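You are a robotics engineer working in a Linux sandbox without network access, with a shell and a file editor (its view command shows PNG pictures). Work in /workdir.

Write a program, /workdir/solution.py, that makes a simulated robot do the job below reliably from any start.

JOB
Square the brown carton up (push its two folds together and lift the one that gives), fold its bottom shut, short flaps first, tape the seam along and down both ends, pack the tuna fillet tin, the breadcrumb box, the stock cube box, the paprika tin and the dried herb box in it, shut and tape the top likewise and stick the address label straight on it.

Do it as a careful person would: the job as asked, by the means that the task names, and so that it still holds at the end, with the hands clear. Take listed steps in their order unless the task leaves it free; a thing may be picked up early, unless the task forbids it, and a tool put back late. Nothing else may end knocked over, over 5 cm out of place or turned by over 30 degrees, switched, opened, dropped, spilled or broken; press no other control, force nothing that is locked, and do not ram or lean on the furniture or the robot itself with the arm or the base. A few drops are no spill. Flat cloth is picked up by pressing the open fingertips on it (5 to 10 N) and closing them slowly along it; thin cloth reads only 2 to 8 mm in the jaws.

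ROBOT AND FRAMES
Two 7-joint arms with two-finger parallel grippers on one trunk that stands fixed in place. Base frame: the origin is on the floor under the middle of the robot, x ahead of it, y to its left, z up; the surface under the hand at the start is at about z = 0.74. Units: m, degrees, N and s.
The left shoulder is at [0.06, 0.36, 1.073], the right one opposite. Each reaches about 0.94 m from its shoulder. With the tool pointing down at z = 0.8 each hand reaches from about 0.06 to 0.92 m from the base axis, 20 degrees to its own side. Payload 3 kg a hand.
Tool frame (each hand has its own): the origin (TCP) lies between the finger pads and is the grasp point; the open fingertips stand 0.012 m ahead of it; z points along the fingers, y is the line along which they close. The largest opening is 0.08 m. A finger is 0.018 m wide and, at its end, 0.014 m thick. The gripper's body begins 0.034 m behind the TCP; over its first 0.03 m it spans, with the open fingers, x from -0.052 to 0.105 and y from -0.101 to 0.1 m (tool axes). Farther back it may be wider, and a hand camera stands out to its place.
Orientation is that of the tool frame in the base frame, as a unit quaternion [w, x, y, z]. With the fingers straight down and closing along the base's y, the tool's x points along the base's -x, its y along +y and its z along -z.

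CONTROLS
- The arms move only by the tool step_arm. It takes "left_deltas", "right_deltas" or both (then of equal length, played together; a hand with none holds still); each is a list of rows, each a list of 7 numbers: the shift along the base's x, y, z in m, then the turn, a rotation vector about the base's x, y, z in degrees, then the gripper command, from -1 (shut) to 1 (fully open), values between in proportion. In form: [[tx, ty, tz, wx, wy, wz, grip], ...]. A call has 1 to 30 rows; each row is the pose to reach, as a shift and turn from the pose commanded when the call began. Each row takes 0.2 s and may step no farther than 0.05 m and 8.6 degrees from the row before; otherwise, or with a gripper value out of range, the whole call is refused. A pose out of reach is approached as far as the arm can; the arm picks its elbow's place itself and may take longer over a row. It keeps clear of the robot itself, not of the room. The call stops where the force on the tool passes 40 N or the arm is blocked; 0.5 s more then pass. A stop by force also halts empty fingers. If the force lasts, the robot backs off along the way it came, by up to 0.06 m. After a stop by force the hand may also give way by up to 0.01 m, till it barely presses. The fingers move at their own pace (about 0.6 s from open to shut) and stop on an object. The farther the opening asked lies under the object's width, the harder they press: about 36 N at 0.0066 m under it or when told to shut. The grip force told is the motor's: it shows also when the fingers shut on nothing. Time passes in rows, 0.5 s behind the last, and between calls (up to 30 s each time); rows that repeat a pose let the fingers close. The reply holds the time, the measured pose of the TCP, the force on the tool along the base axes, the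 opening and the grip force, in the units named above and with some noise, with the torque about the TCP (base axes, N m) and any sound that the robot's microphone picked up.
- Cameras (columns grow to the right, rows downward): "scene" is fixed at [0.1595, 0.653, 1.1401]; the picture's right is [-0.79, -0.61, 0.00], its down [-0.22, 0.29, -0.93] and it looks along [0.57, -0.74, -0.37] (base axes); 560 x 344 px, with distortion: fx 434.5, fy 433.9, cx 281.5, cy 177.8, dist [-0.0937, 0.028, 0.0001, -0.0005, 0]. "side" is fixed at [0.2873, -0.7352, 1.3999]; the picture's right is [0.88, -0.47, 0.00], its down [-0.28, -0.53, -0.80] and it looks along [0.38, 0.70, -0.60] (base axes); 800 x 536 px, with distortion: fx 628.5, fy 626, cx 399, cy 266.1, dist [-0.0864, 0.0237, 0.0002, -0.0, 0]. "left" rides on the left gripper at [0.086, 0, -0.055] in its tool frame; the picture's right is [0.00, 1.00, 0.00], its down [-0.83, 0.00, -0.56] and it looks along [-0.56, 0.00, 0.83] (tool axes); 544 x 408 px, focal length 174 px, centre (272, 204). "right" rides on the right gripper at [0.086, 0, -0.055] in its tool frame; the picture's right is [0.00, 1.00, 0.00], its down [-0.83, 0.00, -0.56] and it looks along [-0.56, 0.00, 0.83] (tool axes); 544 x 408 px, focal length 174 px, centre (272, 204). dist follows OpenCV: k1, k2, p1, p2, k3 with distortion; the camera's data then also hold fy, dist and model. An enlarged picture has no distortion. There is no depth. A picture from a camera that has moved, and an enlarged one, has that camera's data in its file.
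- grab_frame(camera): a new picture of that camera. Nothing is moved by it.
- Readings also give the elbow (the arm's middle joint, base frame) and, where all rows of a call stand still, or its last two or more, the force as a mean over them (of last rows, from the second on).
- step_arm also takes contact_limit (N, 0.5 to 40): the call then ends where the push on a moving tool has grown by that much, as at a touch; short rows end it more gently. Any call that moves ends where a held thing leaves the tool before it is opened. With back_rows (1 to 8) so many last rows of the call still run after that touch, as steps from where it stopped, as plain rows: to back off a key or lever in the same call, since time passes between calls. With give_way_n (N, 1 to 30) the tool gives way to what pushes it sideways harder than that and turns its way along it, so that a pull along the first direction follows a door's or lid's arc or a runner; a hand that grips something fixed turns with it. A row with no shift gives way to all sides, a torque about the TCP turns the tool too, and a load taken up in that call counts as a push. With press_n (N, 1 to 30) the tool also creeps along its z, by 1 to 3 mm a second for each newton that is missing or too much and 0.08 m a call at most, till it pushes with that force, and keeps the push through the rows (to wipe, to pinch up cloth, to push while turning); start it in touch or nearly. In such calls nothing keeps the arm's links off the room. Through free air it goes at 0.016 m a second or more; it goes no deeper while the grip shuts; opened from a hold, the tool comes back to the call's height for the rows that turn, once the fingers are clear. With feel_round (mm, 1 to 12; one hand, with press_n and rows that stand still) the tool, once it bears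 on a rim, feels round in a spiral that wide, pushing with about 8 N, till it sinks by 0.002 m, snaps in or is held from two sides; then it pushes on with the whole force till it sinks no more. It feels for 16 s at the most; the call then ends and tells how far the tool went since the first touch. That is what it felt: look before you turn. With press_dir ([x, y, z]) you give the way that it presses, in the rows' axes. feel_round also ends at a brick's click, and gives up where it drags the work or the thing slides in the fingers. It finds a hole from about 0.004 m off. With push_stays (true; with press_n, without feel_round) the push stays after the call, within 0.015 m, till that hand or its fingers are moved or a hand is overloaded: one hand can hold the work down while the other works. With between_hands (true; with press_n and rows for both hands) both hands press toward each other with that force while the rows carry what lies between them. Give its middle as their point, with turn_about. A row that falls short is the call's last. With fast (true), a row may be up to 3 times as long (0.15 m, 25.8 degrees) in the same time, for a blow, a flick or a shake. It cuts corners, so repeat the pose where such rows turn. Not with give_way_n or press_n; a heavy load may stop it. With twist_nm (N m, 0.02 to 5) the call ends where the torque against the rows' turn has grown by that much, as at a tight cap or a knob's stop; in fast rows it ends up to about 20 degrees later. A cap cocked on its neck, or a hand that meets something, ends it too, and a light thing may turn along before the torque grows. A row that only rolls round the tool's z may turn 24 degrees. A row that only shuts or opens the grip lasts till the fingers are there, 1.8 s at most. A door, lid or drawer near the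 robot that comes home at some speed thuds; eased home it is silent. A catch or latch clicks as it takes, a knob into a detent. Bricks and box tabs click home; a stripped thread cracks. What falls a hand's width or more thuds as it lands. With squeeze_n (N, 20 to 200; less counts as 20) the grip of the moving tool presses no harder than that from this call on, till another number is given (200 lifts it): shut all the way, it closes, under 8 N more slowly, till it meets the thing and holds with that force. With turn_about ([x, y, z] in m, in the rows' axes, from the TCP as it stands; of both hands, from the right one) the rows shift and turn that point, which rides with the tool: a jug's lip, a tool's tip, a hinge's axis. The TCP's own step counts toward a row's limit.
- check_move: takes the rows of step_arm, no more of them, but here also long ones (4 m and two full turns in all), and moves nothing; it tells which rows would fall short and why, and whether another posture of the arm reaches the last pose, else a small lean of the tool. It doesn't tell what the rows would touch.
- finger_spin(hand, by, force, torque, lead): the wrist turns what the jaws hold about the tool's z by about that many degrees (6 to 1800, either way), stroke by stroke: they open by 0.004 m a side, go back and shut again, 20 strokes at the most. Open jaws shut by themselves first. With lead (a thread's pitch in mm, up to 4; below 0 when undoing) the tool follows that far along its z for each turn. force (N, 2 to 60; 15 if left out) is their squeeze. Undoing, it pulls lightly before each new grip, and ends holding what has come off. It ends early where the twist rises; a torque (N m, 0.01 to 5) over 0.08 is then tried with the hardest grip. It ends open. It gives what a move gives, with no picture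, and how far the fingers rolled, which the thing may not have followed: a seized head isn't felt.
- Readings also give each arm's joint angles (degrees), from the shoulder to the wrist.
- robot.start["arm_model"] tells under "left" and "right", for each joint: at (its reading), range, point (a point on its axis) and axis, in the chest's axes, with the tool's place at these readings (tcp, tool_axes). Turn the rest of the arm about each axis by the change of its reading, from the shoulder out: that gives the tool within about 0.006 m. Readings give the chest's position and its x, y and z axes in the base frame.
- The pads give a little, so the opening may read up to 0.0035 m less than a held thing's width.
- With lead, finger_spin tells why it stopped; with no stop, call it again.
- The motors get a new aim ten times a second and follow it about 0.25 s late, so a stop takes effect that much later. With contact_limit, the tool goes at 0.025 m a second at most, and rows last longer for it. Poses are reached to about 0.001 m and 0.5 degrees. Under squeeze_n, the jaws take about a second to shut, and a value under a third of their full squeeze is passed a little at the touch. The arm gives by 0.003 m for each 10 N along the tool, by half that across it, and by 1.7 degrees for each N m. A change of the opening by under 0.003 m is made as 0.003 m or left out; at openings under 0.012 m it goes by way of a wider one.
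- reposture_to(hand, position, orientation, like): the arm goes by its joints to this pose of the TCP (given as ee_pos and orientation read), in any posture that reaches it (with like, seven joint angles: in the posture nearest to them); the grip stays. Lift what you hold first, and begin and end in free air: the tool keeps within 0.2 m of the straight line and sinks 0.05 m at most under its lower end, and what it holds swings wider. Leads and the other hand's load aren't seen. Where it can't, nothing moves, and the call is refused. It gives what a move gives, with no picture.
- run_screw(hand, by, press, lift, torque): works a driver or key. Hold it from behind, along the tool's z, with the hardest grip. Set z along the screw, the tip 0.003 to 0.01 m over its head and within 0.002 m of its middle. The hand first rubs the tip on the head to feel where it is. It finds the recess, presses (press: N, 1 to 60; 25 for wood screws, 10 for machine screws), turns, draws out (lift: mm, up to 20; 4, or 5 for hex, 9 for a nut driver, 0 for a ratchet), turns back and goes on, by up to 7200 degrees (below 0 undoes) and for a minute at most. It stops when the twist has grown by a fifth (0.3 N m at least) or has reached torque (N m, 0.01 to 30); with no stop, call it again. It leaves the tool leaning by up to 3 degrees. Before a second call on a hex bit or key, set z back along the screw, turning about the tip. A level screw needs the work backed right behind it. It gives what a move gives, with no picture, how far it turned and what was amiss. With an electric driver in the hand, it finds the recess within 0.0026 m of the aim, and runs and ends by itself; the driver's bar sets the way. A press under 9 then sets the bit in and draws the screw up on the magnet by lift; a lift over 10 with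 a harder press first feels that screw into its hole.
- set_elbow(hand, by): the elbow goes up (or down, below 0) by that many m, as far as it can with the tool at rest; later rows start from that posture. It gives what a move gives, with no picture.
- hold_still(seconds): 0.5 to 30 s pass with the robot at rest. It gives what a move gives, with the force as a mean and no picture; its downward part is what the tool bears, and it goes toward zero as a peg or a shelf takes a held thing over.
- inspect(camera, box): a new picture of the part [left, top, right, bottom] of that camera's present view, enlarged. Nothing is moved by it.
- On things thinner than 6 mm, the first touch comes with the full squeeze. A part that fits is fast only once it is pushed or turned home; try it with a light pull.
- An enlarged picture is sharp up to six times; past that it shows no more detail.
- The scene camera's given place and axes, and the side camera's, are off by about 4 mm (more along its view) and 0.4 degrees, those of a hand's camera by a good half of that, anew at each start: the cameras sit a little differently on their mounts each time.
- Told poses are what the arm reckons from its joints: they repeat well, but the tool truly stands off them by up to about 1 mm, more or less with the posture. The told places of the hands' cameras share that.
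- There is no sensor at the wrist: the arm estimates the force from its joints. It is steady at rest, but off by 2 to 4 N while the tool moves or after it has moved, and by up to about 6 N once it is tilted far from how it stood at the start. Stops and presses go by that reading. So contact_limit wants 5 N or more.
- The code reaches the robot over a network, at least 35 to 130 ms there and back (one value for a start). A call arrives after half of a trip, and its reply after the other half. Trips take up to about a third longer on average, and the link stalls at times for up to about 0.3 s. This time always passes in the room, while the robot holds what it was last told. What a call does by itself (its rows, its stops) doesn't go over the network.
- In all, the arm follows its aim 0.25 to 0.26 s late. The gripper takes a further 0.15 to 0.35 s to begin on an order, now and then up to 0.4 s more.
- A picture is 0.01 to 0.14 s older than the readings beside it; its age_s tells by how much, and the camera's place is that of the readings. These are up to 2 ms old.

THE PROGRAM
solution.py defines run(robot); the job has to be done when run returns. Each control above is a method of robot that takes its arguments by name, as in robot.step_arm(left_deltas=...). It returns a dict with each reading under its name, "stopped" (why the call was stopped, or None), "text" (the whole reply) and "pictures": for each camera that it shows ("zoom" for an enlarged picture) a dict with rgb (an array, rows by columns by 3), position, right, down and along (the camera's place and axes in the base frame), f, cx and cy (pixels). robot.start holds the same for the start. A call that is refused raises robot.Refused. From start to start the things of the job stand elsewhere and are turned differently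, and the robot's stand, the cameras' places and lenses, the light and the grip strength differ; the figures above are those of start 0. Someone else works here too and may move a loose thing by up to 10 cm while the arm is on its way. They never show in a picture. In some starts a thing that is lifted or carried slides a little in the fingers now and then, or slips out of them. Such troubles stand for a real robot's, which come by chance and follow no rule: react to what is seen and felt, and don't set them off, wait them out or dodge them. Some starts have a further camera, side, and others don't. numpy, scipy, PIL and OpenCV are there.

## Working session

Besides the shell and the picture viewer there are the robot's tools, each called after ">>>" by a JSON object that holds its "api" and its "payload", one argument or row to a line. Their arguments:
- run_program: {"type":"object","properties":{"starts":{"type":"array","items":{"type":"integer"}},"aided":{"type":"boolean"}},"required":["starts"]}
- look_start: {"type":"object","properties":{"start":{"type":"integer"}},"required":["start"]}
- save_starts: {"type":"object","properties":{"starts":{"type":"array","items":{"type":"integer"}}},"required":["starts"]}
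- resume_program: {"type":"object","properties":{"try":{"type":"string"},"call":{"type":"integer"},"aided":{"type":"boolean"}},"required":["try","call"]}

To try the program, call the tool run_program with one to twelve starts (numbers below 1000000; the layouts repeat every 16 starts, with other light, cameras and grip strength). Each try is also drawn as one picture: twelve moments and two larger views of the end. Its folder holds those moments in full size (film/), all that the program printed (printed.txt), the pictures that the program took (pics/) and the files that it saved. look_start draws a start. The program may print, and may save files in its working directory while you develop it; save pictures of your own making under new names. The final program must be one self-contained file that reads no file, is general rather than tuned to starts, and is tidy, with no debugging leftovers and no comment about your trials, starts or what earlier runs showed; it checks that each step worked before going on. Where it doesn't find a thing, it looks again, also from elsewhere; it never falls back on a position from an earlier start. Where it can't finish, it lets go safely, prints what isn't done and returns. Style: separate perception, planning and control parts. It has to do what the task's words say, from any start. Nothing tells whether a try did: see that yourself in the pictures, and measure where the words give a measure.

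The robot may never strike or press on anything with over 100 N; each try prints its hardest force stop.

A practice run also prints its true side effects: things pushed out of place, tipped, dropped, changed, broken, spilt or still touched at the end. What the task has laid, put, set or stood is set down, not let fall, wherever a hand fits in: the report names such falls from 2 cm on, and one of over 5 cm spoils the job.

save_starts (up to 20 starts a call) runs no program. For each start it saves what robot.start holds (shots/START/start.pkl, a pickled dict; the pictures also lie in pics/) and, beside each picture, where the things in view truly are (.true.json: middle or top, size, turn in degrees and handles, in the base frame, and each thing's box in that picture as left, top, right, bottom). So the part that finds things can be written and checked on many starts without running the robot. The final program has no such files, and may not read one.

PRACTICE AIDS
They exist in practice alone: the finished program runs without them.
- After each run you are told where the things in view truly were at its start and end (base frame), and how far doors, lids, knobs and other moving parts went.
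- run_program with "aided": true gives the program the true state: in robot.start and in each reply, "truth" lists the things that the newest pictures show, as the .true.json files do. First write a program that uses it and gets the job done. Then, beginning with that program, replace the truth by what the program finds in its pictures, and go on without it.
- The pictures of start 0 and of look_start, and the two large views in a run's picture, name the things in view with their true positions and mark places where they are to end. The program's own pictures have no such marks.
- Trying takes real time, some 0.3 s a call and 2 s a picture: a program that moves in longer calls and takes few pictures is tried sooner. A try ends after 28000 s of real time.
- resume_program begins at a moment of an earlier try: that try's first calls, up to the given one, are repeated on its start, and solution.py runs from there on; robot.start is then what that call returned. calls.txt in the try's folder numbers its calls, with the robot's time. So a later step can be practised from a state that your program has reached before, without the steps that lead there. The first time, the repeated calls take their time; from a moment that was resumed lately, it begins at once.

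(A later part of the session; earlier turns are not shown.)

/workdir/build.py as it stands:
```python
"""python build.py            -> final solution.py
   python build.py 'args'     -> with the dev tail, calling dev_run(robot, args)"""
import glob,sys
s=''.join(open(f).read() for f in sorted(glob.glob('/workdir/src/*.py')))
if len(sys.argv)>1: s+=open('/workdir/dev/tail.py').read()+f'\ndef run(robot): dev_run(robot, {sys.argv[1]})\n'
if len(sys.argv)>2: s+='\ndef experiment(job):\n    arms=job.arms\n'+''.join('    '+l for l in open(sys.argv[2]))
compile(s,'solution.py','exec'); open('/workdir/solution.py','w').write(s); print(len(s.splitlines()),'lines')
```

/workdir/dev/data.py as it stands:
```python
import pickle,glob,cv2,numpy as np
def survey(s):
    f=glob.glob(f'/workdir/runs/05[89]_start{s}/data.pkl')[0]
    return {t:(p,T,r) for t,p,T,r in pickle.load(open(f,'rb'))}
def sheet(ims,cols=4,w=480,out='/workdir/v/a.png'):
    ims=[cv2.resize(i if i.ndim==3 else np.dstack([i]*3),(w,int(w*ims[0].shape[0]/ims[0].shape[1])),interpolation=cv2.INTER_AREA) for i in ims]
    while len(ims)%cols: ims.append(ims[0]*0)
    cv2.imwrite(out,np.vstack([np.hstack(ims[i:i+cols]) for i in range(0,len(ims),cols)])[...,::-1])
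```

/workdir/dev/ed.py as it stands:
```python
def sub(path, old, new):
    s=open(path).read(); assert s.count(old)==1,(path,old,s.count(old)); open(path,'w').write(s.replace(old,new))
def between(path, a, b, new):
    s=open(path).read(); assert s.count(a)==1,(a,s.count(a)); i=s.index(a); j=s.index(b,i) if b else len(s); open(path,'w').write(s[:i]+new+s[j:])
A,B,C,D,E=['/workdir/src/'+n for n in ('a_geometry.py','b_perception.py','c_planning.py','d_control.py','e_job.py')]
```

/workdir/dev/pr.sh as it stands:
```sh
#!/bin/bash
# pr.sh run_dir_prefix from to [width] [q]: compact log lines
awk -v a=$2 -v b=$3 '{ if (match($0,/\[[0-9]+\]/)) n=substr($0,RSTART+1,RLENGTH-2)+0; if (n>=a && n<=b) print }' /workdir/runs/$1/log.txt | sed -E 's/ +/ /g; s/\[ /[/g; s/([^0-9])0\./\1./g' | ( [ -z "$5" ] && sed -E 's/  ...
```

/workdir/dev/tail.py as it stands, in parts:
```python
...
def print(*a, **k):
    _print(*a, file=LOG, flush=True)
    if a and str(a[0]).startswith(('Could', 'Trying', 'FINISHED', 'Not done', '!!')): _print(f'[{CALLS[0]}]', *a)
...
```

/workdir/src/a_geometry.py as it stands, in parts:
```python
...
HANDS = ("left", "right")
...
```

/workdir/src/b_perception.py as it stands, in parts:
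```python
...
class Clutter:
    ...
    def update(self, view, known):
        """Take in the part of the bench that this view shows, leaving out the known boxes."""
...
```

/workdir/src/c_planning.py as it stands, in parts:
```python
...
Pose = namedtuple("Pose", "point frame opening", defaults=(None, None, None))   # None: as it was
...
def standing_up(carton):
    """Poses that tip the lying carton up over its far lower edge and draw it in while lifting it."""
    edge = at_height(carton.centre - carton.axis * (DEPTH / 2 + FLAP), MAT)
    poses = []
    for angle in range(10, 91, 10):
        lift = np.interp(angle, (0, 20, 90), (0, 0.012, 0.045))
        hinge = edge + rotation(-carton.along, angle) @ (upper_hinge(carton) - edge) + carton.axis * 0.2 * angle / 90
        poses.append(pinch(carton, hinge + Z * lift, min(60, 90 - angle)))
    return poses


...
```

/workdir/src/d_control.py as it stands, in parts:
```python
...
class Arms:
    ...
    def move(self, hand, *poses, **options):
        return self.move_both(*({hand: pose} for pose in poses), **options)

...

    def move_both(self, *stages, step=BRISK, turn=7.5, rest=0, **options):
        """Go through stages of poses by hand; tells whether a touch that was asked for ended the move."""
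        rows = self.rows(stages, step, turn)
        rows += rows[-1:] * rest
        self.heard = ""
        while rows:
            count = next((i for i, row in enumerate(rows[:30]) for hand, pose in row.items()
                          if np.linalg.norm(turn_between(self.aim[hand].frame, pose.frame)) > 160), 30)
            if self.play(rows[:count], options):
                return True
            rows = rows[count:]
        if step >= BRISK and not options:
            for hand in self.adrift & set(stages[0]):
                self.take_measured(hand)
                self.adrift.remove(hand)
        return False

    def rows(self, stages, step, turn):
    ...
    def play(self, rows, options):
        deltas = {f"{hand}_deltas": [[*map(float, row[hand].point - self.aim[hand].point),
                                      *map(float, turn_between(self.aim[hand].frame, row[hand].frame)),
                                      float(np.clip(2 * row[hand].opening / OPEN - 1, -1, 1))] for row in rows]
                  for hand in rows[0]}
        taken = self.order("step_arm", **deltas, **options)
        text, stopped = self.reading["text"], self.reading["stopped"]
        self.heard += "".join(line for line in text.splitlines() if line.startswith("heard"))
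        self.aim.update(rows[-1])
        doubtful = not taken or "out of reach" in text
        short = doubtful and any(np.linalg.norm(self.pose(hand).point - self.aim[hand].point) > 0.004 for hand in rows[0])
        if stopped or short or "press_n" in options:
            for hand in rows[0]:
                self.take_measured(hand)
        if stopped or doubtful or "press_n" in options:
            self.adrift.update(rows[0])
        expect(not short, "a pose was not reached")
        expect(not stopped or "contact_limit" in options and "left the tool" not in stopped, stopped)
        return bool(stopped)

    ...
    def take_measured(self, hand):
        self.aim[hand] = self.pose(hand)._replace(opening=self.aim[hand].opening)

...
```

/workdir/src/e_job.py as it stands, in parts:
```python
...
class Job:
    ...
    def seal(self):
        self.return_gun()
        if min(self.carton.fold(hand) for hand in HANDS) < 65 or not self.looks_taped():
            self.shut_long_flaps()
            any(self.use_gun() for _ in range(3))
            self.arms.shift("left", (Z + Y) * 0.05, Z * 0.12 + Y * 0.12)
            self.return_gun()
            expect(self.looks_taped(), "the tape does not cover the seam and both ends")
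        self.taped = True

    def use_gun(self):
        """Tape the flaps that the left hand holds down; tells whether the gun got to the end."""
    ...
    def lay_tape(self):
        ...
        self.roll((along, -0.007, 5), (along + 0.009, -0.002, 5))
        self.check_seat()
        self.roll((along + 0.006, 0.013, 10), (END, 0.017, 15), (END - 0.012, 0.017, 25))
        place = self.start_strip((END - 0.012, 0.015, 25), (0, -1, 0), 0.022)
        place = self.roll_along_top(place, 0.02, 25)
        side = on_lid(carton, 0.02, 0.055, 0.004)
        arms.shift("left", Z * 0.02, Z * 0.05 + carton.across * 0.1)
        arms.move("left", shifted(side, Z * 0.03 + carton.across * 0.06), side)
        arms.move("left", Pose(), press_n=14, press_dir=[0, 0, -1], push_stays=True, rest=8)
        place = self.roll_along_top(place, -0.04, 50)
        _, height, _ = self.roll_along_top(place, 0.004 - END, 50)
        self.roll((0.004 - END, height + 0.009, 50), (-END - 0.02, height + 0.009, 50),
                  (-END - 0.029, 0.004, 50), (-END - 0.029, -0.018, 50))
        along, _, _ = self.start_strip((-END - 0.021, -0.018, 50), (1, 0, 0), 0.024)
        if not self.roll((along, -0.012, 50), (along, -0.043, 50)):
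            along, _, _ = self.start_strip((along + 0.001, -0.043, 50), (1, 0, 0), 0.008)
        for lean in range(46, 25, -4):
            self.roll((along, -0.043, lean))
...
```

View /workdir/v/a.png

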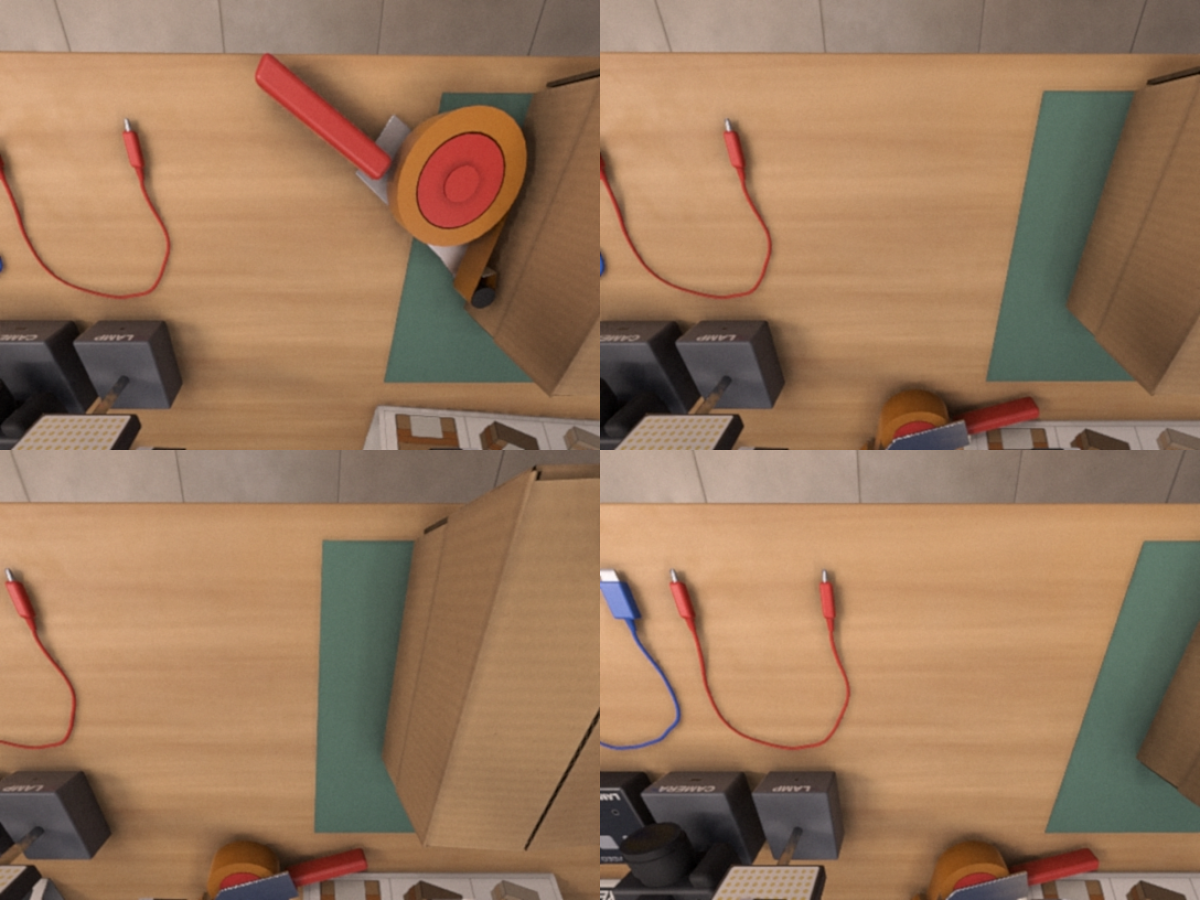

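```bash
cd /workdir && cat runs/081_start14/printed.txt | tail; dev/pr.sh 081_start14 26 62 200
```

```text
[48] !! drop in stand_up 4 at [ 0.564 -0.431  1.012]
[51] Could not stand the carton on end: the held thing left the tool.
[65] Could not stand the carton on end: the carton is not to be seen as it should be.
[77] Could not stand the carton on end: the carton is not to be seen as it should be.
 [26] slide_flat R p[.619 -.388 .767] F[-1 -2 7] o80 g0 
 [27] slide_flat R p[.618 -.386 .767] F[3 1 5] o80 g0 
 [28] slide_flat R p[.616 -.386 .864] F[1 0 0] o80 g0 
 [29] locate_flat R p[.62 -.381 1.05 ] F[0 0 1] o80 g0 
 LOCATE [30] seen (.6167,-.3863) yaw -91.1 skew 2.0 flaps [0 0 0 0] s.98 | true (.6157,-.3859) yaw -91.0 skew 2.0 flaps [0 0 0 0]
 [31] square_up L p[.621 -.179 .77 ] F[2 -1 1] o40 g0 R p[.613 -.596 .771] F[0 0 2] o40 g0 
 [32] square_up L p[.626 -.195 .757] F[-1 31 4] o40 g0 R p[.612 -.585 .764] F[1 -32 1] o40 g0 
 [33] square_up L p[.626 -.194 .757] F[2 29 2] o40 g0 R p[.614 -.574 .813] F[1 -26 8] o40 g0 
 [34] square_up L p[.622 -.272 .76 ] F[2 11 -1] o40 g0 R p[.615 -.537 .904] F[0 -8 10] o40 g0 
 [35] square_up L p[.619 -.225 .862] F[1 0 0] o40 g0 
 [36] square_up L p[.616 -.117 1.11 ] F[2 -2 0] o80 g0 
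 [37] square_up R p[.617 -.421 .861] F[-2 -2 9] o40 g0 
 [38] square_up R p[.614 -.545 .905] F[3 -1 8] o40 g0 
 [39] square_up R p[.613 -.573 1.052] F[1 -1 1] o40 g0 
 [40] locate L p[.604 -.216 1.109] F[2 0 0] o80 g0 R p[.616 -.583 1.104] F[1 0 1] o80 g0 
 [41] locate L p[.603 -.23 1.109] F[1 1 1] o80 g0 R p[.616 -.584 1.111] F[1 0 1] o80 g0 
 [44] locate L p[.603 -.131 1.11 ] F[2 0 0] o80 g0 
 LOCATE [44] seen (.6176,-.4139) yaw -91.2 skew 76.0 flaps [0 -1 0 0] s.81 | true (.6167,-.4131) yaw -91.0 skew 76.0 flaps [0 0 0 0]
== 2 stand the carton on end [44] t=90.8 real 131
 [45] stand_up L p[.639 .005 1.11 ] F[1 0 1] o80 g0 R p[.454 -.428 1.022] F[1 -4 2] o80 g0 
 [46] stand_up R p[.515 -.43 .908] F[1 -3 0] o80 g0 
 [47] stand_up R p[.523 -.43 .923] F[2 -4 2] o6 g25 
 [48] stand_up R p[.564 -.43 1.012] F[1 -4 0] o3 g25 
!! drop in stand_up 4 at [.564 -.431 1.012]
 [49] stand_up R p[.564 -.43 1.012] F[1 -4 1] o18 g0 
 [50] stand_up R p[.564 -.43 1.012] F[1 -4 1] o3 g25 
 [51] stand_up R p[.564 -.43 1.012] F[0 -3 1] o40 g0 
Could not stand the carton on end: the held thing left the tool.
 [52] let_go R p[.508 -.43 1.082] F[0 -4 2] o40 g0 heard: thud 
 [53] let_go L p[.64 .62 1.08] F[2 -1 1] o80 g0 
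 [54] let_go R p[.641 -.62 1.08 ] F[1 -1 0] o40 g0 
 [55] let_go R p[.64 -.62 1.08] F[1 0 0] o40 g0 
 [56] locate L p[.605 -.229 1.111] F[1 1 0] o80 g0 R p[.618 -.584 1.111] F[1 0 0] o80 g0 
 [59] locate L p[.604 -.229 1.11 ] F[0 0 0] o80 g0 R p[.618 -.584 1.111] F[0 1 0] o80 g0 
 [62] locate L p[.558 -.244 1.11 ] F[1 -2 0] o80 g0 R p[.559 -.584 1.11 ] F[1 1 0] o80 g0 
```

View /workdir/runs/081_start14/film.png

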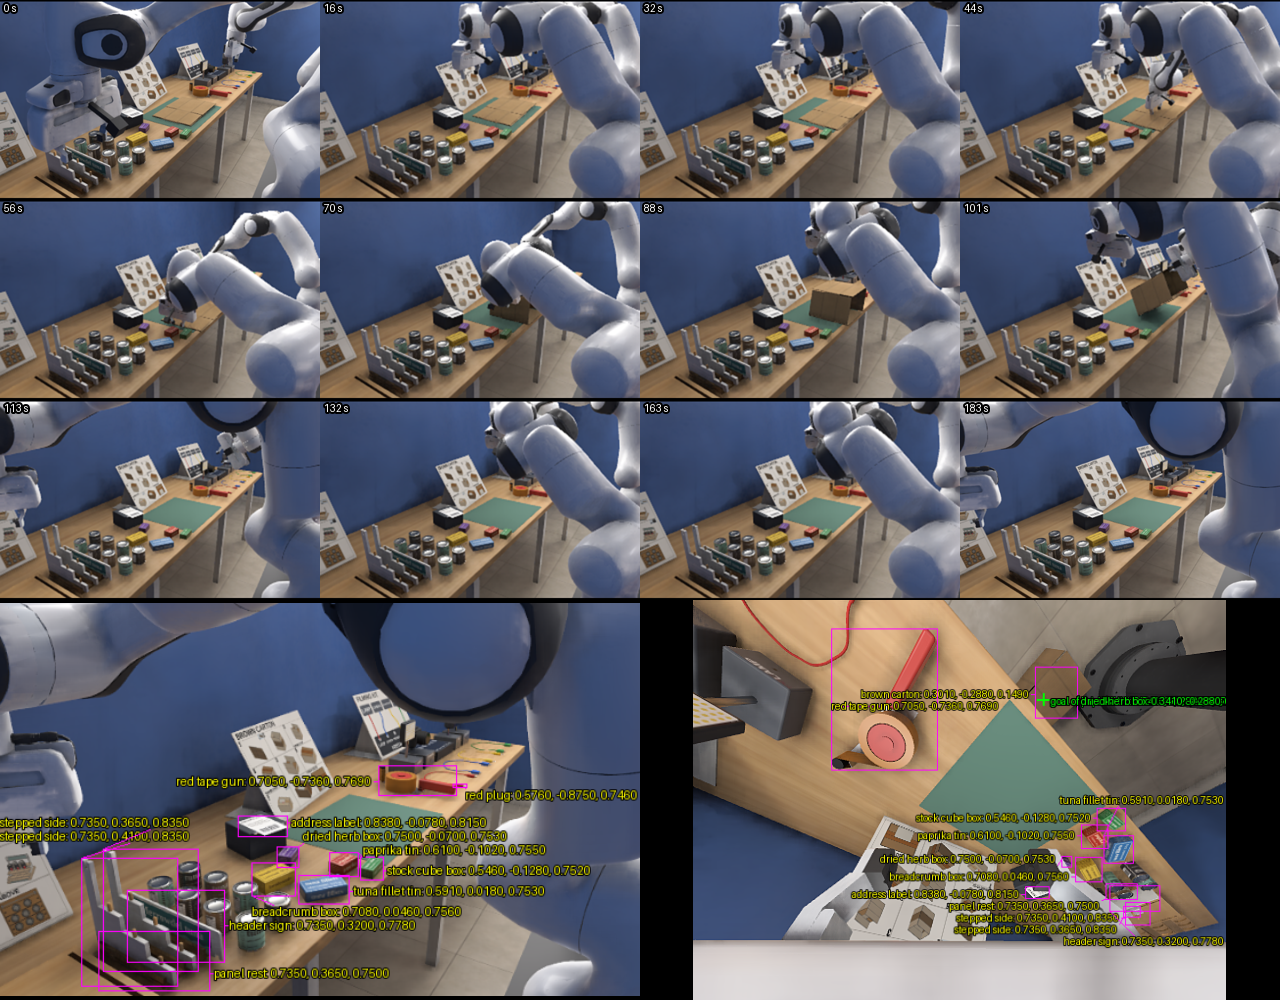

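```bash
cd /workdir && cat > /tmp/e.py <<'EOF'
exec(open('/workdir/dev/ed.py').read())
sub(C,'''    """Poses that tip the lying carton up over its far lower edge and draw it in while lifting it."""''',
'''    """Poses that tip the lying carton up over its far lower edge. It is drawn in late, to keep it over the bench."""''')
sub(C,"carton.axis * 0.2 * angle / 90","carton.axis * 0.2 * (angle / 90) ** 2")
sub(D,'''        if stopped or short or "press_n" in options:
            for hand in rows[0]:
                self.take_measured(hand)
        if stopped or doubtful or "press_n" in options:
            self.adrift.update(rows[0])
''','''        hands = [hand for hand in HANDS if hand in rows[0] or f"({hand} hand)" in (stopped or "")]
        if stopped or short or "press_n" in options:
            for hand in hands:
                self.take_measured(hand)
        if stopped or doubtful or "press_n" in options:
            self.adrift.update(hands)
''')
sub(D,'''    def move_both(self, *stages''','''    def hold_down(self, hand, force):
        """Keep a hand pressing on what lies under it."""
        self.move(hand, Pose(), press_n=force, press_dir=[0, 0, -1], push_stays=True, rest=8)

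    def move_both(self, *stages''')
sub(E,'''            any(self.use_gun() for _ in range(3))
''','''            for _ in range(3):
                if self.use_gun():
                    break
                self.arms.hold_down("left", 12)
''')
sub(E,'''        arms.move("left", Pose(), press_n=14, press_dir=[0, 0, -1], push_stays=True, rest=8)
''','''        arms.hold_down("left", 14)
''')
EOF
python /tmp/e.py && python build.py 'first=0,last=99'
```

```text
2060 lines
```

>>> {"api": "run_program", "payload": {
  "starts": [111,97,99,101]
}}

```text
start 111: the program ran to its end; ended at 1070 s after 500 calls; force stops 1, the hardest at 40 N; side effects: none; picture: runs/082_start111/film.png
truly, at the start (base frame, m): brown carton middle [0.701, -0.223, 0.744], turned -95.0 degrees; tuna fillet tin middle [0.57, 0.141, 0.753], turned -54.0 degrees; brown carton inside top [0.662, -0.22, 0.82], turned -95.0 degrees; breadcrumb box middle [0.759, 0.144, 0.756], turned 14.0 degrees; stock cube box middle [0.573, -0.024, 0.752], turned 66.0 degrees; paprika tin middle [0.655, -0.015, 0.755], turned 88.0 degrees; dried herb box middle [0.714, 0.023, 0.753], turned -86.0 degrees; address label middle [0.819, 0.014, 0.815], turned -77.0 degrees; brown carton back bottom flap middle [0.604, -0.365, 0.753], turned to 0.0 degrees (shut 90.0, open 0.0); brown carton right bottom flap middle [0.605, -0.4, 0.746], turned to -0.0 degrees (shut 90.0, open 0.0); slim hot pepper tuna can middle [0.605, 0.263, 0.768], turned -65.0 degrees; brown carton back wall middle [0.688, -0.372, 0.753], turned to 178.0 degrees (shut 90.0, open 0.0); brown carton right wall middle [0.684, -0.408, 0.746], turned to 2.0 degrees (shut 90.0, open 0.0); slim sweet corn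 tuna can middle [0.605, 0.345, 0.768], turned -125.0 degrees; slim sweet corn tuna can middle [0.688, 0.263, 0.768], turned -65.0 degrees; brown carton front bottom flap middle [0.618, -0.215, 0.744], turned to 0.0 degrees (shut 90.0, open 0.0)
truly, at the end (base frame, m): brown carton middle [0.63, -0.215, 0.789], turned 2.0 degrees; tuna fillet tin middle [0.682, -0.291, 0.763], turned -178.0 degrees; brown carton inside top [0.633, -0.292, 0.75], turned 2.0 degrees; breadcrumb box middle [0.572, -0.294, 0.765], turned -179.0 degrees; stock cube box middle [0.63, -0.344, 0.757], turned 1.0 degrees; paprika tin middle [0.632, -0.302, 0.794], turned 91.0 degrees; dried herb box middle [0.626, -0.241, 0.758], turned -178.0 degrees; address label middle [0.634, -0.262, 0.837], turned -88.0 degrees; stepped side middle [0.735, 0.51, 0.835], turned 0.0 degrees; red tape gun middle [0.73, -0.6, 0.769], turned 10.0 degrees; stepped side middle [0.735, 0.465, 0.835], turned 0.0 degrees; header sign middle [0.735, 0.42, 0.778], turned -180.0 degrees; red plug middle [0.576, -0.775, 0.746], turned -90.0 degrees; brown carton back top flap middle [0.628, -0.331, 0.835], turned to 90.0 degrees (shut 90.0, open 0.0); panel rest middle [0.735, 0.465, 0.75], turned -90.0 degrees; brown carton back wall middle [0.63, -0.369, 0.789], turned to 87.8 degrees (shut 90.0, open 0.0)
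truly, parts that move: brown carton back bottom flap turns from 90 (shut) to 0 (open) degrees: 0 at the start, -87 to 90.3 on the way, 90 at the end; brown carton right bottom flap turns from 90 (shut) to 0 (open) degrees: -0 at the start, -0 to 120.2 on the way, 89.7 at the end; brown carton back wall turns from 90 (shut) to 0 (open) degrees: 178 at the start, 45 to 178 on the way, 87.8 at the end; brown carton right wall turns from 90 (shut) to 0 (open) degrees: 2 at the start, 2 to 135 on the way, 92.2 at the end; brown carton front bottom flap turns from 90 (shut) to 0 (open) degrees: 0 at the start, -88.4 to 90.3 on the way, 90 at the end; brown carton left bottom flap turns from 90 (shut) to 0 (open) degrees: 0 at the start, 0 to 119.2 on the way, 89.7 at the end; brown carton left wall turns from 90 (shut) to 0 (open) degrees: 2 at the start, 2 to 92.4 on the way, 92.2 at the end; brown carton right top flap turns from 90 (shut) to 0 (open) degrees: -0 at the start, -0 to 118.5 on the way, 90 at the end
[233] Trying again: the fingers land on something.
[240] Trying again: stopped in row 3 (left hand): the force on the tool passed its limit at 40 N (the readings are from after the stop); the commanded pose is now the measured one.
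[304] Trying again: the fingers land on something.
[500] FINISHED 500

start 97: the program ran to its end; ended at 1026 s after 491 calls; force stops 0; side effects: none; picture: runs/082_start97/film.png
truly, at the start (base frame, m): brown carton middle [0.673, -0.21, 0.744], turned -84.0 degrees; tuna fillet tin middle [0.571, 0.124, 0.753], turned -96.0 degrees; brown carton inside top [0.634, -0.214, 0.82], turned -84.0 degrees; breadcrumb box middle [0.705, 0.108, 0.756], turned -94.0 degrees; stock cube box middle [0.563, -0.001, 0.752], turned -91.0 degrees; paprika tin middle [0.633, 0.008, 0.755], turned -75.0 degrees; dried herb box middle [0.736, 0.013, 0.753], turned -85.0 degrees; address label middle [0.839, 0.1, 0.815], turned -114.0 degrees; slim hot pepper tuna can middle [0.605, 0.263, 0.768], turned -65.0 degrees; slim sweet corn tuna can middle [0.688, 0.263, 0.768], turned -65.0 degrees; slim sweet corn tuna can middle [0.605, 0.345, 0.768], turned -125.0 degrees; slim sweet pepper tuna can middle [0.688, 0.345, 0.768], turned -45.0 degrees; slim sweet pepper tuna can middle [0.771, 0.263, 0.768], turned -125.0 degrees; brown carton back bottom flap middle [0.605, -0.368, 0.753], turned to 0.0 degrees (shut 90.0, open 0.0); brown carton right bottom flap middle [0.612, -0.402, 0.746], turned to -0.0 degrees (shut 90.0, open 0.0); slim hot pepper tuna can middle [0.771, 0.345, 0.768], turned -45.0 degrees
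truly, at the end (base frame, m): brown carton middle [0.64, -0.218, 0.789], turned 1.0 degrees; tuna fillet tin middle [0.693, -0.294, 0.763], turned -179.0 degrees; brown carton inside top [0.642, -0.295, 0.75], turned 1.0 degrees; breadcrumb box middle [0.583, -0.296, 0.765], turned 1.0 degrees; stock cube box middle [0.638, -0.346, 0.757], turned -179.0 degrees; paprika tin middle [0.643, -0.305, 0.794], turned -89.0 degrees; dried herb box middle [0.638, -0.244, 0.758], turned -179.0 degrees; address label middle [0.64, -0.265, 0.837], turned -89.0 degrees; red tape gun middle [0.704, -0.637, 0.769], turned 14.0 degrees; stepped side middle [0.735, 0.51, 0.835], turned 0.0 degrees; stepped side middle [0.735, 0.465, 0.835], turned 0.0 degrees; header sign middle [0.735, 0.42, 0.778], turned -180.0 degrees; red plug middle [0.576, -0.775, 0.746], turned -90.0 degrees; brown carton back top flap middle [0.636, -0.333, 0.835], turned to 90.1 degrees (shut 90.0, open 0.0); panel rest middle [0.735, 0.465, 0.75], turned -90.0 degrees; brown carton back wall middle [0.637, -0.372, 0.789], turned to 87.7 degrees (shut 90.0, open 0.0)
truly, parts that move: brown carton back bottom flap turns from 90 (shut) to 0 (open) degrees: 0 at the start, -86.9 to 90.3 on the way, 90 at the end; brown carton right bottom flap turns from 90 (shut) to 0 (open) degrees: -0 at the start, -0 to 120.5 on the way, 89.7 at the end; brown carton back wall turns from 90 (shut) to 0 (open) degrees: 178 at the start, 45 to 178 on the way, 87.7 at the end; brown carton front bottom flap turns from 90 (shut) to 0 (open) degrees: 0 at the start, -88.4 to 90.3 on the way, 90 at the end; brown carton left bottom flap turns from 90 (shut) to 0 (open) degrees: 0 at the start, 0 to 119.6 on the way, 89.7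 at the end; brown carton right wall turns from 90 (shut) to 0 (open) degrees: 2 at the start, 2 to 135 on the way, 92.3 at the end; brown carton left wall turns from 90 (shut) to 0 (open) degrees: 2 at the start, 2 to 92.4 on the way, 92.3 at the end; brown carton left top flap turns from 90 (shut) to 0 (open) degrees: 0 at the start, 0 to 120 on the way, 89.9 at the end
[285] Trying again: the fingers shut on nothing.
[316] Trying again: stopped in row 1 (left hand): the held thing left the tool; the commanded pose is now the measured one.
[491] FINISHED 491

start 99: the program ran to its end; ended at 1123 s after 506 calls; force stops 0; side effects: none; picture: runs/082_start99/film.png
truly, at the start (base frame, m): brown carton middle [0.683, -0.233, 0.744], turned -100.0 degrees; tuna fillet tin middle [0.588, 0.154, 0.753], turned 34.0 degrees; brown carton inside top [0.644, -0.226, 0.82], turned -100.0 degrees; breadcrumb box middle [0.712, 0.149, 0.756], turned -67.0 degrees; stock cube box middle [0.562, 0.043, 0.752], turned -84.0 degrees; paprika tin middle [0.717, 0.021, 0.755], turned -124.0 degrees; dried herb box middle [0.882, -0.128, 0.754], turned -59.0 degrees; address label middle [0.85, 0.065, 0.815], turned -77.0 degrees; slim hot pepper tuna can middle [0.605, 0.263, 0.768], turned -65.0 degrees; slim sweet corn tuna can middle [0.688, 0.263, 0.768], turned -65.0 degrees; brown carton back bottom flap middle [0.574, -0.366, 0.753], turned to 0.0 degrees (shut 90.0, open 0.0); brown carton right bottom flap middle [0.572, -0.401, 0.746], turned to -0.0 degrees (shut 90.0, open 0.0); slim sweet corn tuna can middle [0.605, 0.345, 0.768], turned -125.0 degrees; slim sweet pepper tuna can middle [0.771, 0.263, 0.768], turned -125.0 degrees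; brown carton back wall middle [0.657, -0.38, 0.753], turned to 178.0 degrees (shut 90.0, open 0.0); brown carton front bottom flap middle [0.6, -0.218, 0.744], turned to 0.0 degrees (shut 90.0, open 0.0)
truly, at the end (base frame, m): brown carton middle [0.635, -0.214, 0.789], turned 0.0 degrees; tuna fillet tin middle [0.686, -0.292, 0.763], turned 0.0 degrees; brown carton inside top [0.635, -0.291, 0.75], turned 0.0 degrees; breadcrumb box middle [0.575, -0.292, 0.765], turned 0.0 degrees; stock cube box middle [0.631, -0.343, 0.757], turned 0.0 degrees; paprika tin middle [0.635, -0.3, 0.794], turned -90.0 degrees; dried herb box middle [0.632, -0.24, 0.758], turned -180.0 degrees; address label middle [0.633, -0.261, 0.837], turned -90.0 degrees; stepped side middle [0.735, 0.51, 0.835], turned 0.0 degrees; red tape gun middle [0.757, -0.643, 0.769], turned 17.0 degrees; stepped side middle [0.735, 0.465, 0.835], turned 0.0 degrees; header sign middle [0.735, 0.42, 0.778], turned -180.0 degrees; red plug middle [0.575, -0.775, 0.746], turned -90.0 degrees; panel rest middle [0.735, 0.465, 0.75], turned -90.0 degrees; brown carton back top flap middle [0.629, -0.33, 0.835], turned to 90.0 degrees (shut 90.0, open 0.0); brown carton back wall middle [0.629, -0.368, 0.789], turned to 87.9 degrees (shut 90.0, open 0.0)
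truly, parts that move: brown carton back bottom flap turns from 90 (shut) to 0 (open) degrees: 0 at the start, -86.1 to 90.3 on the way, 90 at the end; brown carton right bottom flap turns from 90 (shut) to 0 (open) degrees: -0 at the start, -0 to 119.8 on the way, 89.7 at the end; brown carton back wall turns from 90 (shut) to 0 (open) degrees: 178 at the start, 45 to 178 on the way, 87.9 at the end; brown carton front bottom flap turns from 90 (shut) to 0 (open) degrees: 0 at the start, -88.8 to 90.3 on the way, 90 at the end; brown carton left bottom flap turns from 90 (shut) to 0 (open) degrees: 0 at the start, 0 to 119 on the way, 89.7 at the end; brown carton right wall turns from 90 (shut) to 0 (open) degrees: 2 at the start, 2 to 135 on the way, 92.1 at the end; brown carton left wall turns from 90 (shut) to 0 (open) degrees: 2 at the start, 2 to 92.3 on the way, 92.1 at the end; brown carton right top flap turns from 90 (shut) to 0 (open) degrees: -0 at the start, -0 to 117.8 on the way, 90 at the end
[506] FINISHED 506

start 101: the program ran to its end; ended at 971 s after 454 calls; force stops 0; side effects: none; picture: runs/082_start101/film.png
truly, at the start (base frame, m): brown carton middle [0.621, -0.209, 0.744], turned -83.0 degrees; tuna fillet tin middle [0.585, 0.136, 0.753], turned -82.0 degrees; brown carton inside top [0.582, -0.214, 0.82], turned -83.0 degrees; breadcrumb box middle [0.678, 0.098, 0.756], turned -71.0 degrees; stock cube box middle [0.554, 0.002, 0.752], turned 50.0 degrees; paprika tin middle [0.643, -0.012, 0.755], turned 77.0 degrees; dried herb box middle [0.71, -0.005, 0.753], turned -88.0 degrees; address label middle [0.796, 0.097, 0.815], turned -109.0 degrees; slim hot pepper tuna can middle [0.605, 0.263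, 0.768], turned -65.0 degrees; slim sweet corn tuna can middle [0.688, 0.263, 0.768], turned -65.0 degrees; brown carton back bottom flap middle [0.557, -0.368, 0.753], turned to 0.0 degrees (shut 90.0, open 0.0); brown carton right bottom flap middle [0.566, -0.402, 0.746], turned to -0.0 degrees (shut 90.0, open 0.0); label feeder middle [0.821, 0.089, 0.777], turned -109.0 degrees; slim sweet pepper tuna can middle [0.771, 0.263, 0.768], turned -125.0 degrees; slim sweet corn tuna can middle [0.605, 0.345, 0.768], turned -125.0 degrees; brown carton back wall middle [0.64, -0.357, 0.753], turned to 178.0 degrees (shut 90.0, open 0.0)
truly, at the end (base frame, m): brown carton middle [0.629, -0.212, 0.789], turned 1.0 degrees; tuna fillet tin middle [0.686, -0.287, 0.763], turned 1.0 degrees; brown carton inside top [0.63, -0.289, 0.75], turned 1.0 degrees; breadcrumb box middle [0.575, -0.289, 0.765], turned 1.0 degrees; stock cube box middle [0.631, -0.34, 0.757], turned 0.0 degrees; paprika tin middle [0.635, -0.298, 0.794], turned 91.0 degrees; dried herb box middle [0.63, -0.235, 0.758], turned -179.0 degrees; address label middle [0.636, -0.26, 0.837], turned -90.0 degrees; red tape gun middle [0.688, -0.611, 0.769], turned 10.0 degrees; stepped side middle [0.735, 0.51, 0.835], turned 0.0 degrees; stepped side middle [0.735, 0.465, 0.835], turned 0.0 degrees; red plug middle [0.576, -0.775, 0.746], turned -90.0 degrees; header sign middle [0.735, 0.42, 0.778], turned -180.0 degrees; panel rest middle [0.735, 0.465, 0.75], turned -90.0 degrees; brown carton back top flap middle [0.632, -0.327, 0.835], turned to 90.0 degrees (shut 90.0, open 0.0); brown carton back wall middle [0.632, -0.365, 0.789], turned to 90.7 degrees (shut 90.0, open 0.0)
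truly, parts that move: brown carton back bottom flap turns from 90 (shut) to 0 (open) degrees: 0 at the start, -87.4 to 90.3 on the way, 90 at the end; brown carton right bottom flap turns from 90 (shut) to 0 (open) degrees: -0 at the start, -0 to 119.9 on the way, 89.7 at the end; brown carton back wall turns from 90 (shut) to 0 (open) degrees: 178 at the start, 45 to 178 on the way, 90.7 at the end; brown carton right wall turns from 90 (shut) to 0 (open) degrees: 2 at the start, 2 to 135 on the way, 89.3 at the end; brown carton front bottom flap turns from 90 (shut) to 0 (open) degrees: 0 at the start, -88.8 to 90.3 on the way, 90 at the end; brown carton back top flap turns from 90 (shut) to 0 (open) degrees: 0 at the start, -161.8 to 90.3 on the way, 90 at the end; brown carton left wall turns from 90 (shut) to 0 (open) degrees: 2 at the start, 2 to 89.5 on the way, 89.3 at the end; brown carton left top flap turns from 90 (shut) to 0 (open) degrees: 0 at the start, 0 to 120 on the way, 90 at the end
[454] FINISHED 454
```

```bash
cd /workdir; dev/pr.sh 082_start111 226 250 170; dev/pr.sh 082_start111 298 312 170
```

```text
 [226] drag L p[.758 .195 .891] F[1 1 -2] o0 g31 
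 [227] search L p[.7 .101 1.051] F[1 1 1] o80 g0 
 [228] search L p[.681 .07 1.05 ] F[-1 1 1] o80 g0 
 [230] look_closely L p[.761 .191 .881] F[1 1 1] o66 g0 
 [232] pick L p[.76 .191 .796] F[0 1 1] o66 g0 
 [233] pick L p[.761 .19 .79 ] F[1 1 0] o66 g0 stopped in row 5 (left hand): the force on the tool changed by as much as was asked; the c
Trying again: the fingers land on something.
 [234] transfer L p[.76 .191 .889] F[1 1 0] o66 g0 
 [235] search L p[.68 .07 1.05] F[0 1 0] o80 g0 
 [237] look_closely L p[.754 .181 .967] F[-1 1 1] o66 g0 
 [238] look_closely L p[.76 .192 .882] F[0 0 1] o66 g0 
 [240] pick L p[.761 .193 .807] F[0 1 2] o66 g0 stopped in row 3 (left hand): the force on the tool passed its limit at 40 N (the readings
Trying again: stopped in row 3 (left hand): the force on the tool passed its limit at 40 N (the readings are from after the stop); the commanded pose is now the measured 
 [241] transfer L p[.761 .192 .907] F[1 2 -1] o66 g0 
 [242] search L p[.687 .081 1.05 ] F[1 2 -1] o80 g0 
 [243] search L p[.68 .07 1.05] F[1 0 -1] o80 g0 
 [245] look_closely L p[.761 .192 .894] F[0 2 0] o0 g31 
 [247] drag L p[.76 .191 .788] F[1 1 0] o0 g31 
 [248] drag L p[.76 .191 .784] F[-1 1 5] o0 g31 
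 [249] drag L p[.737 .192 .784] F[4 0 5] o0 g31 
 [250] drag L p[.736 .192 .891] F[1 -1 -2] o0 g31 
 [298] approach R p[.639 -.62 1.08 ] F[-1 0 -1] o79 g0 
 [299] search L p[.68 .07 1.049] F[2 0 0] o80 g0 
 [301] look_closely L p[.654 -.013 .879] F[0 1 -1] o80 g0 
 [303] pick L p[.653 -.015 .793] F[1 1 1] o80 g0 
 [304] pick L p[.653 -.014 .782] F[1 1 1] o80 g0 stopped in row 6 (left hand): the force on the tool changed by as much as was asked; the c
Trying again: the fingers land on something.
 [305] transfer L p[.653 -.014 .881] F[1 2 -1] o80 g0 
 [306] search L p[.68 .071 1.05 ] F[-1 0 0] o80 g0 
 [308] look_closely L p[.64 .62 1.08] F[1 2 0] o80 g0 
 [309] look_closely R p[.652 .08 .879] F[-2 0 0] o56 g0 
 [311] pick R p[.651 .079 .794] F[-1 -1 -1] o56 g0 
 [312] pick R p[.652 .08 .769] F[-1 -1 0] o56 g0 
```

```bash
cd /workdir && dev/pr.sh 082_start111 208 228 170; cd dev; python - <<'EOF'
import pickle
from data import *
D=pickle.load(open('/workdir/runs/082_start111/data.pkl','rb'))
ims=[d['picture']['rgb'] for d in D if 200<=d['call']<=310 and d['who'][-1] in('search','look_closely')]
print([(d['call'],d['who'][-1]) for d in D if 200<=d['call']<=310 and d['who'][-1] in('search','look_closely')])
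sheet(ims[2:],4,400)
EOF
```

```text
 [208] pick R p[.567 .143 .766] F[-2 0 0] o55 g40 
 [209] pick R p[.567 .143 .847] F[-1 0 -3] o55 g40 
 [210] put R p[.688 -.133 .9 ] F[-1 -2 -2] o54 g40 
 [211] put R p[.69 -.293 .881] F[-1 -1 -3] o54 g39 
 [212] put R p[.69 -.294 .805] F[-1 -1 -2] o54 g40 
 [213] put R p[.69 -.294 .805] F[0 0 -1] o64 g0 
 [214] put R p[.69 -.294 .914] F[-1 1 -1] o64 g0 
 [215] shows_inside R p[.711 -.293 .957] F[-2 -1 -2] o64 g0 
 lies_in [216] True
== 8 pack the breadcrumb box [216] t=460.3 real 504
 [217] approach R p[.639 -.62 1.08 ] F[-1 -1 -2] o64 g0 
 [218] search L p[.68 .069 1.05 ] F[1 0 0] o80 g0 
 [220] look_closely L p[.74 .126 .983] F[0 0 1] o0 g31 
 [221] look_closely L p[.76 .144 .894] F[0 0 -1] o0 g31 
 [223] drag L p[.758 .143 .789] F[0 0 1] o0 g31 
 [224] drag L p[.758 .143 .784] F[0 1 5] o0 g30 
 [225] drag L p[.76 .193 .784] F[1 -2 5] o0 g31 
 [226] drag L p[.758 .195 .891] F[1 1 -2] o0 g31 
 [227] search L p[.7 .101 1.051] F[1 1 1] o80 g0 
 [228] search L p[.681 .07 1.05 ] F[-1 1 1] o80 g0 
[(202, 'search'), (205, 'look_closely'), (219, 'search'), (222, 'look_closely'), (229, 'search'), (231, 'look_closely'), (236, 'search'), (239, 'look_closely'), (244, 'search'), (246, 'look_closely'), (252, 'search'), (254, 'look_closely'), (265, 'search'), (268, 'look_closely'), (283, 'search'), (286, 'look_closely'), (300, 'search'), (302, 'look_closely'), (307, 'search'), (310, 'look_closely')]
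```

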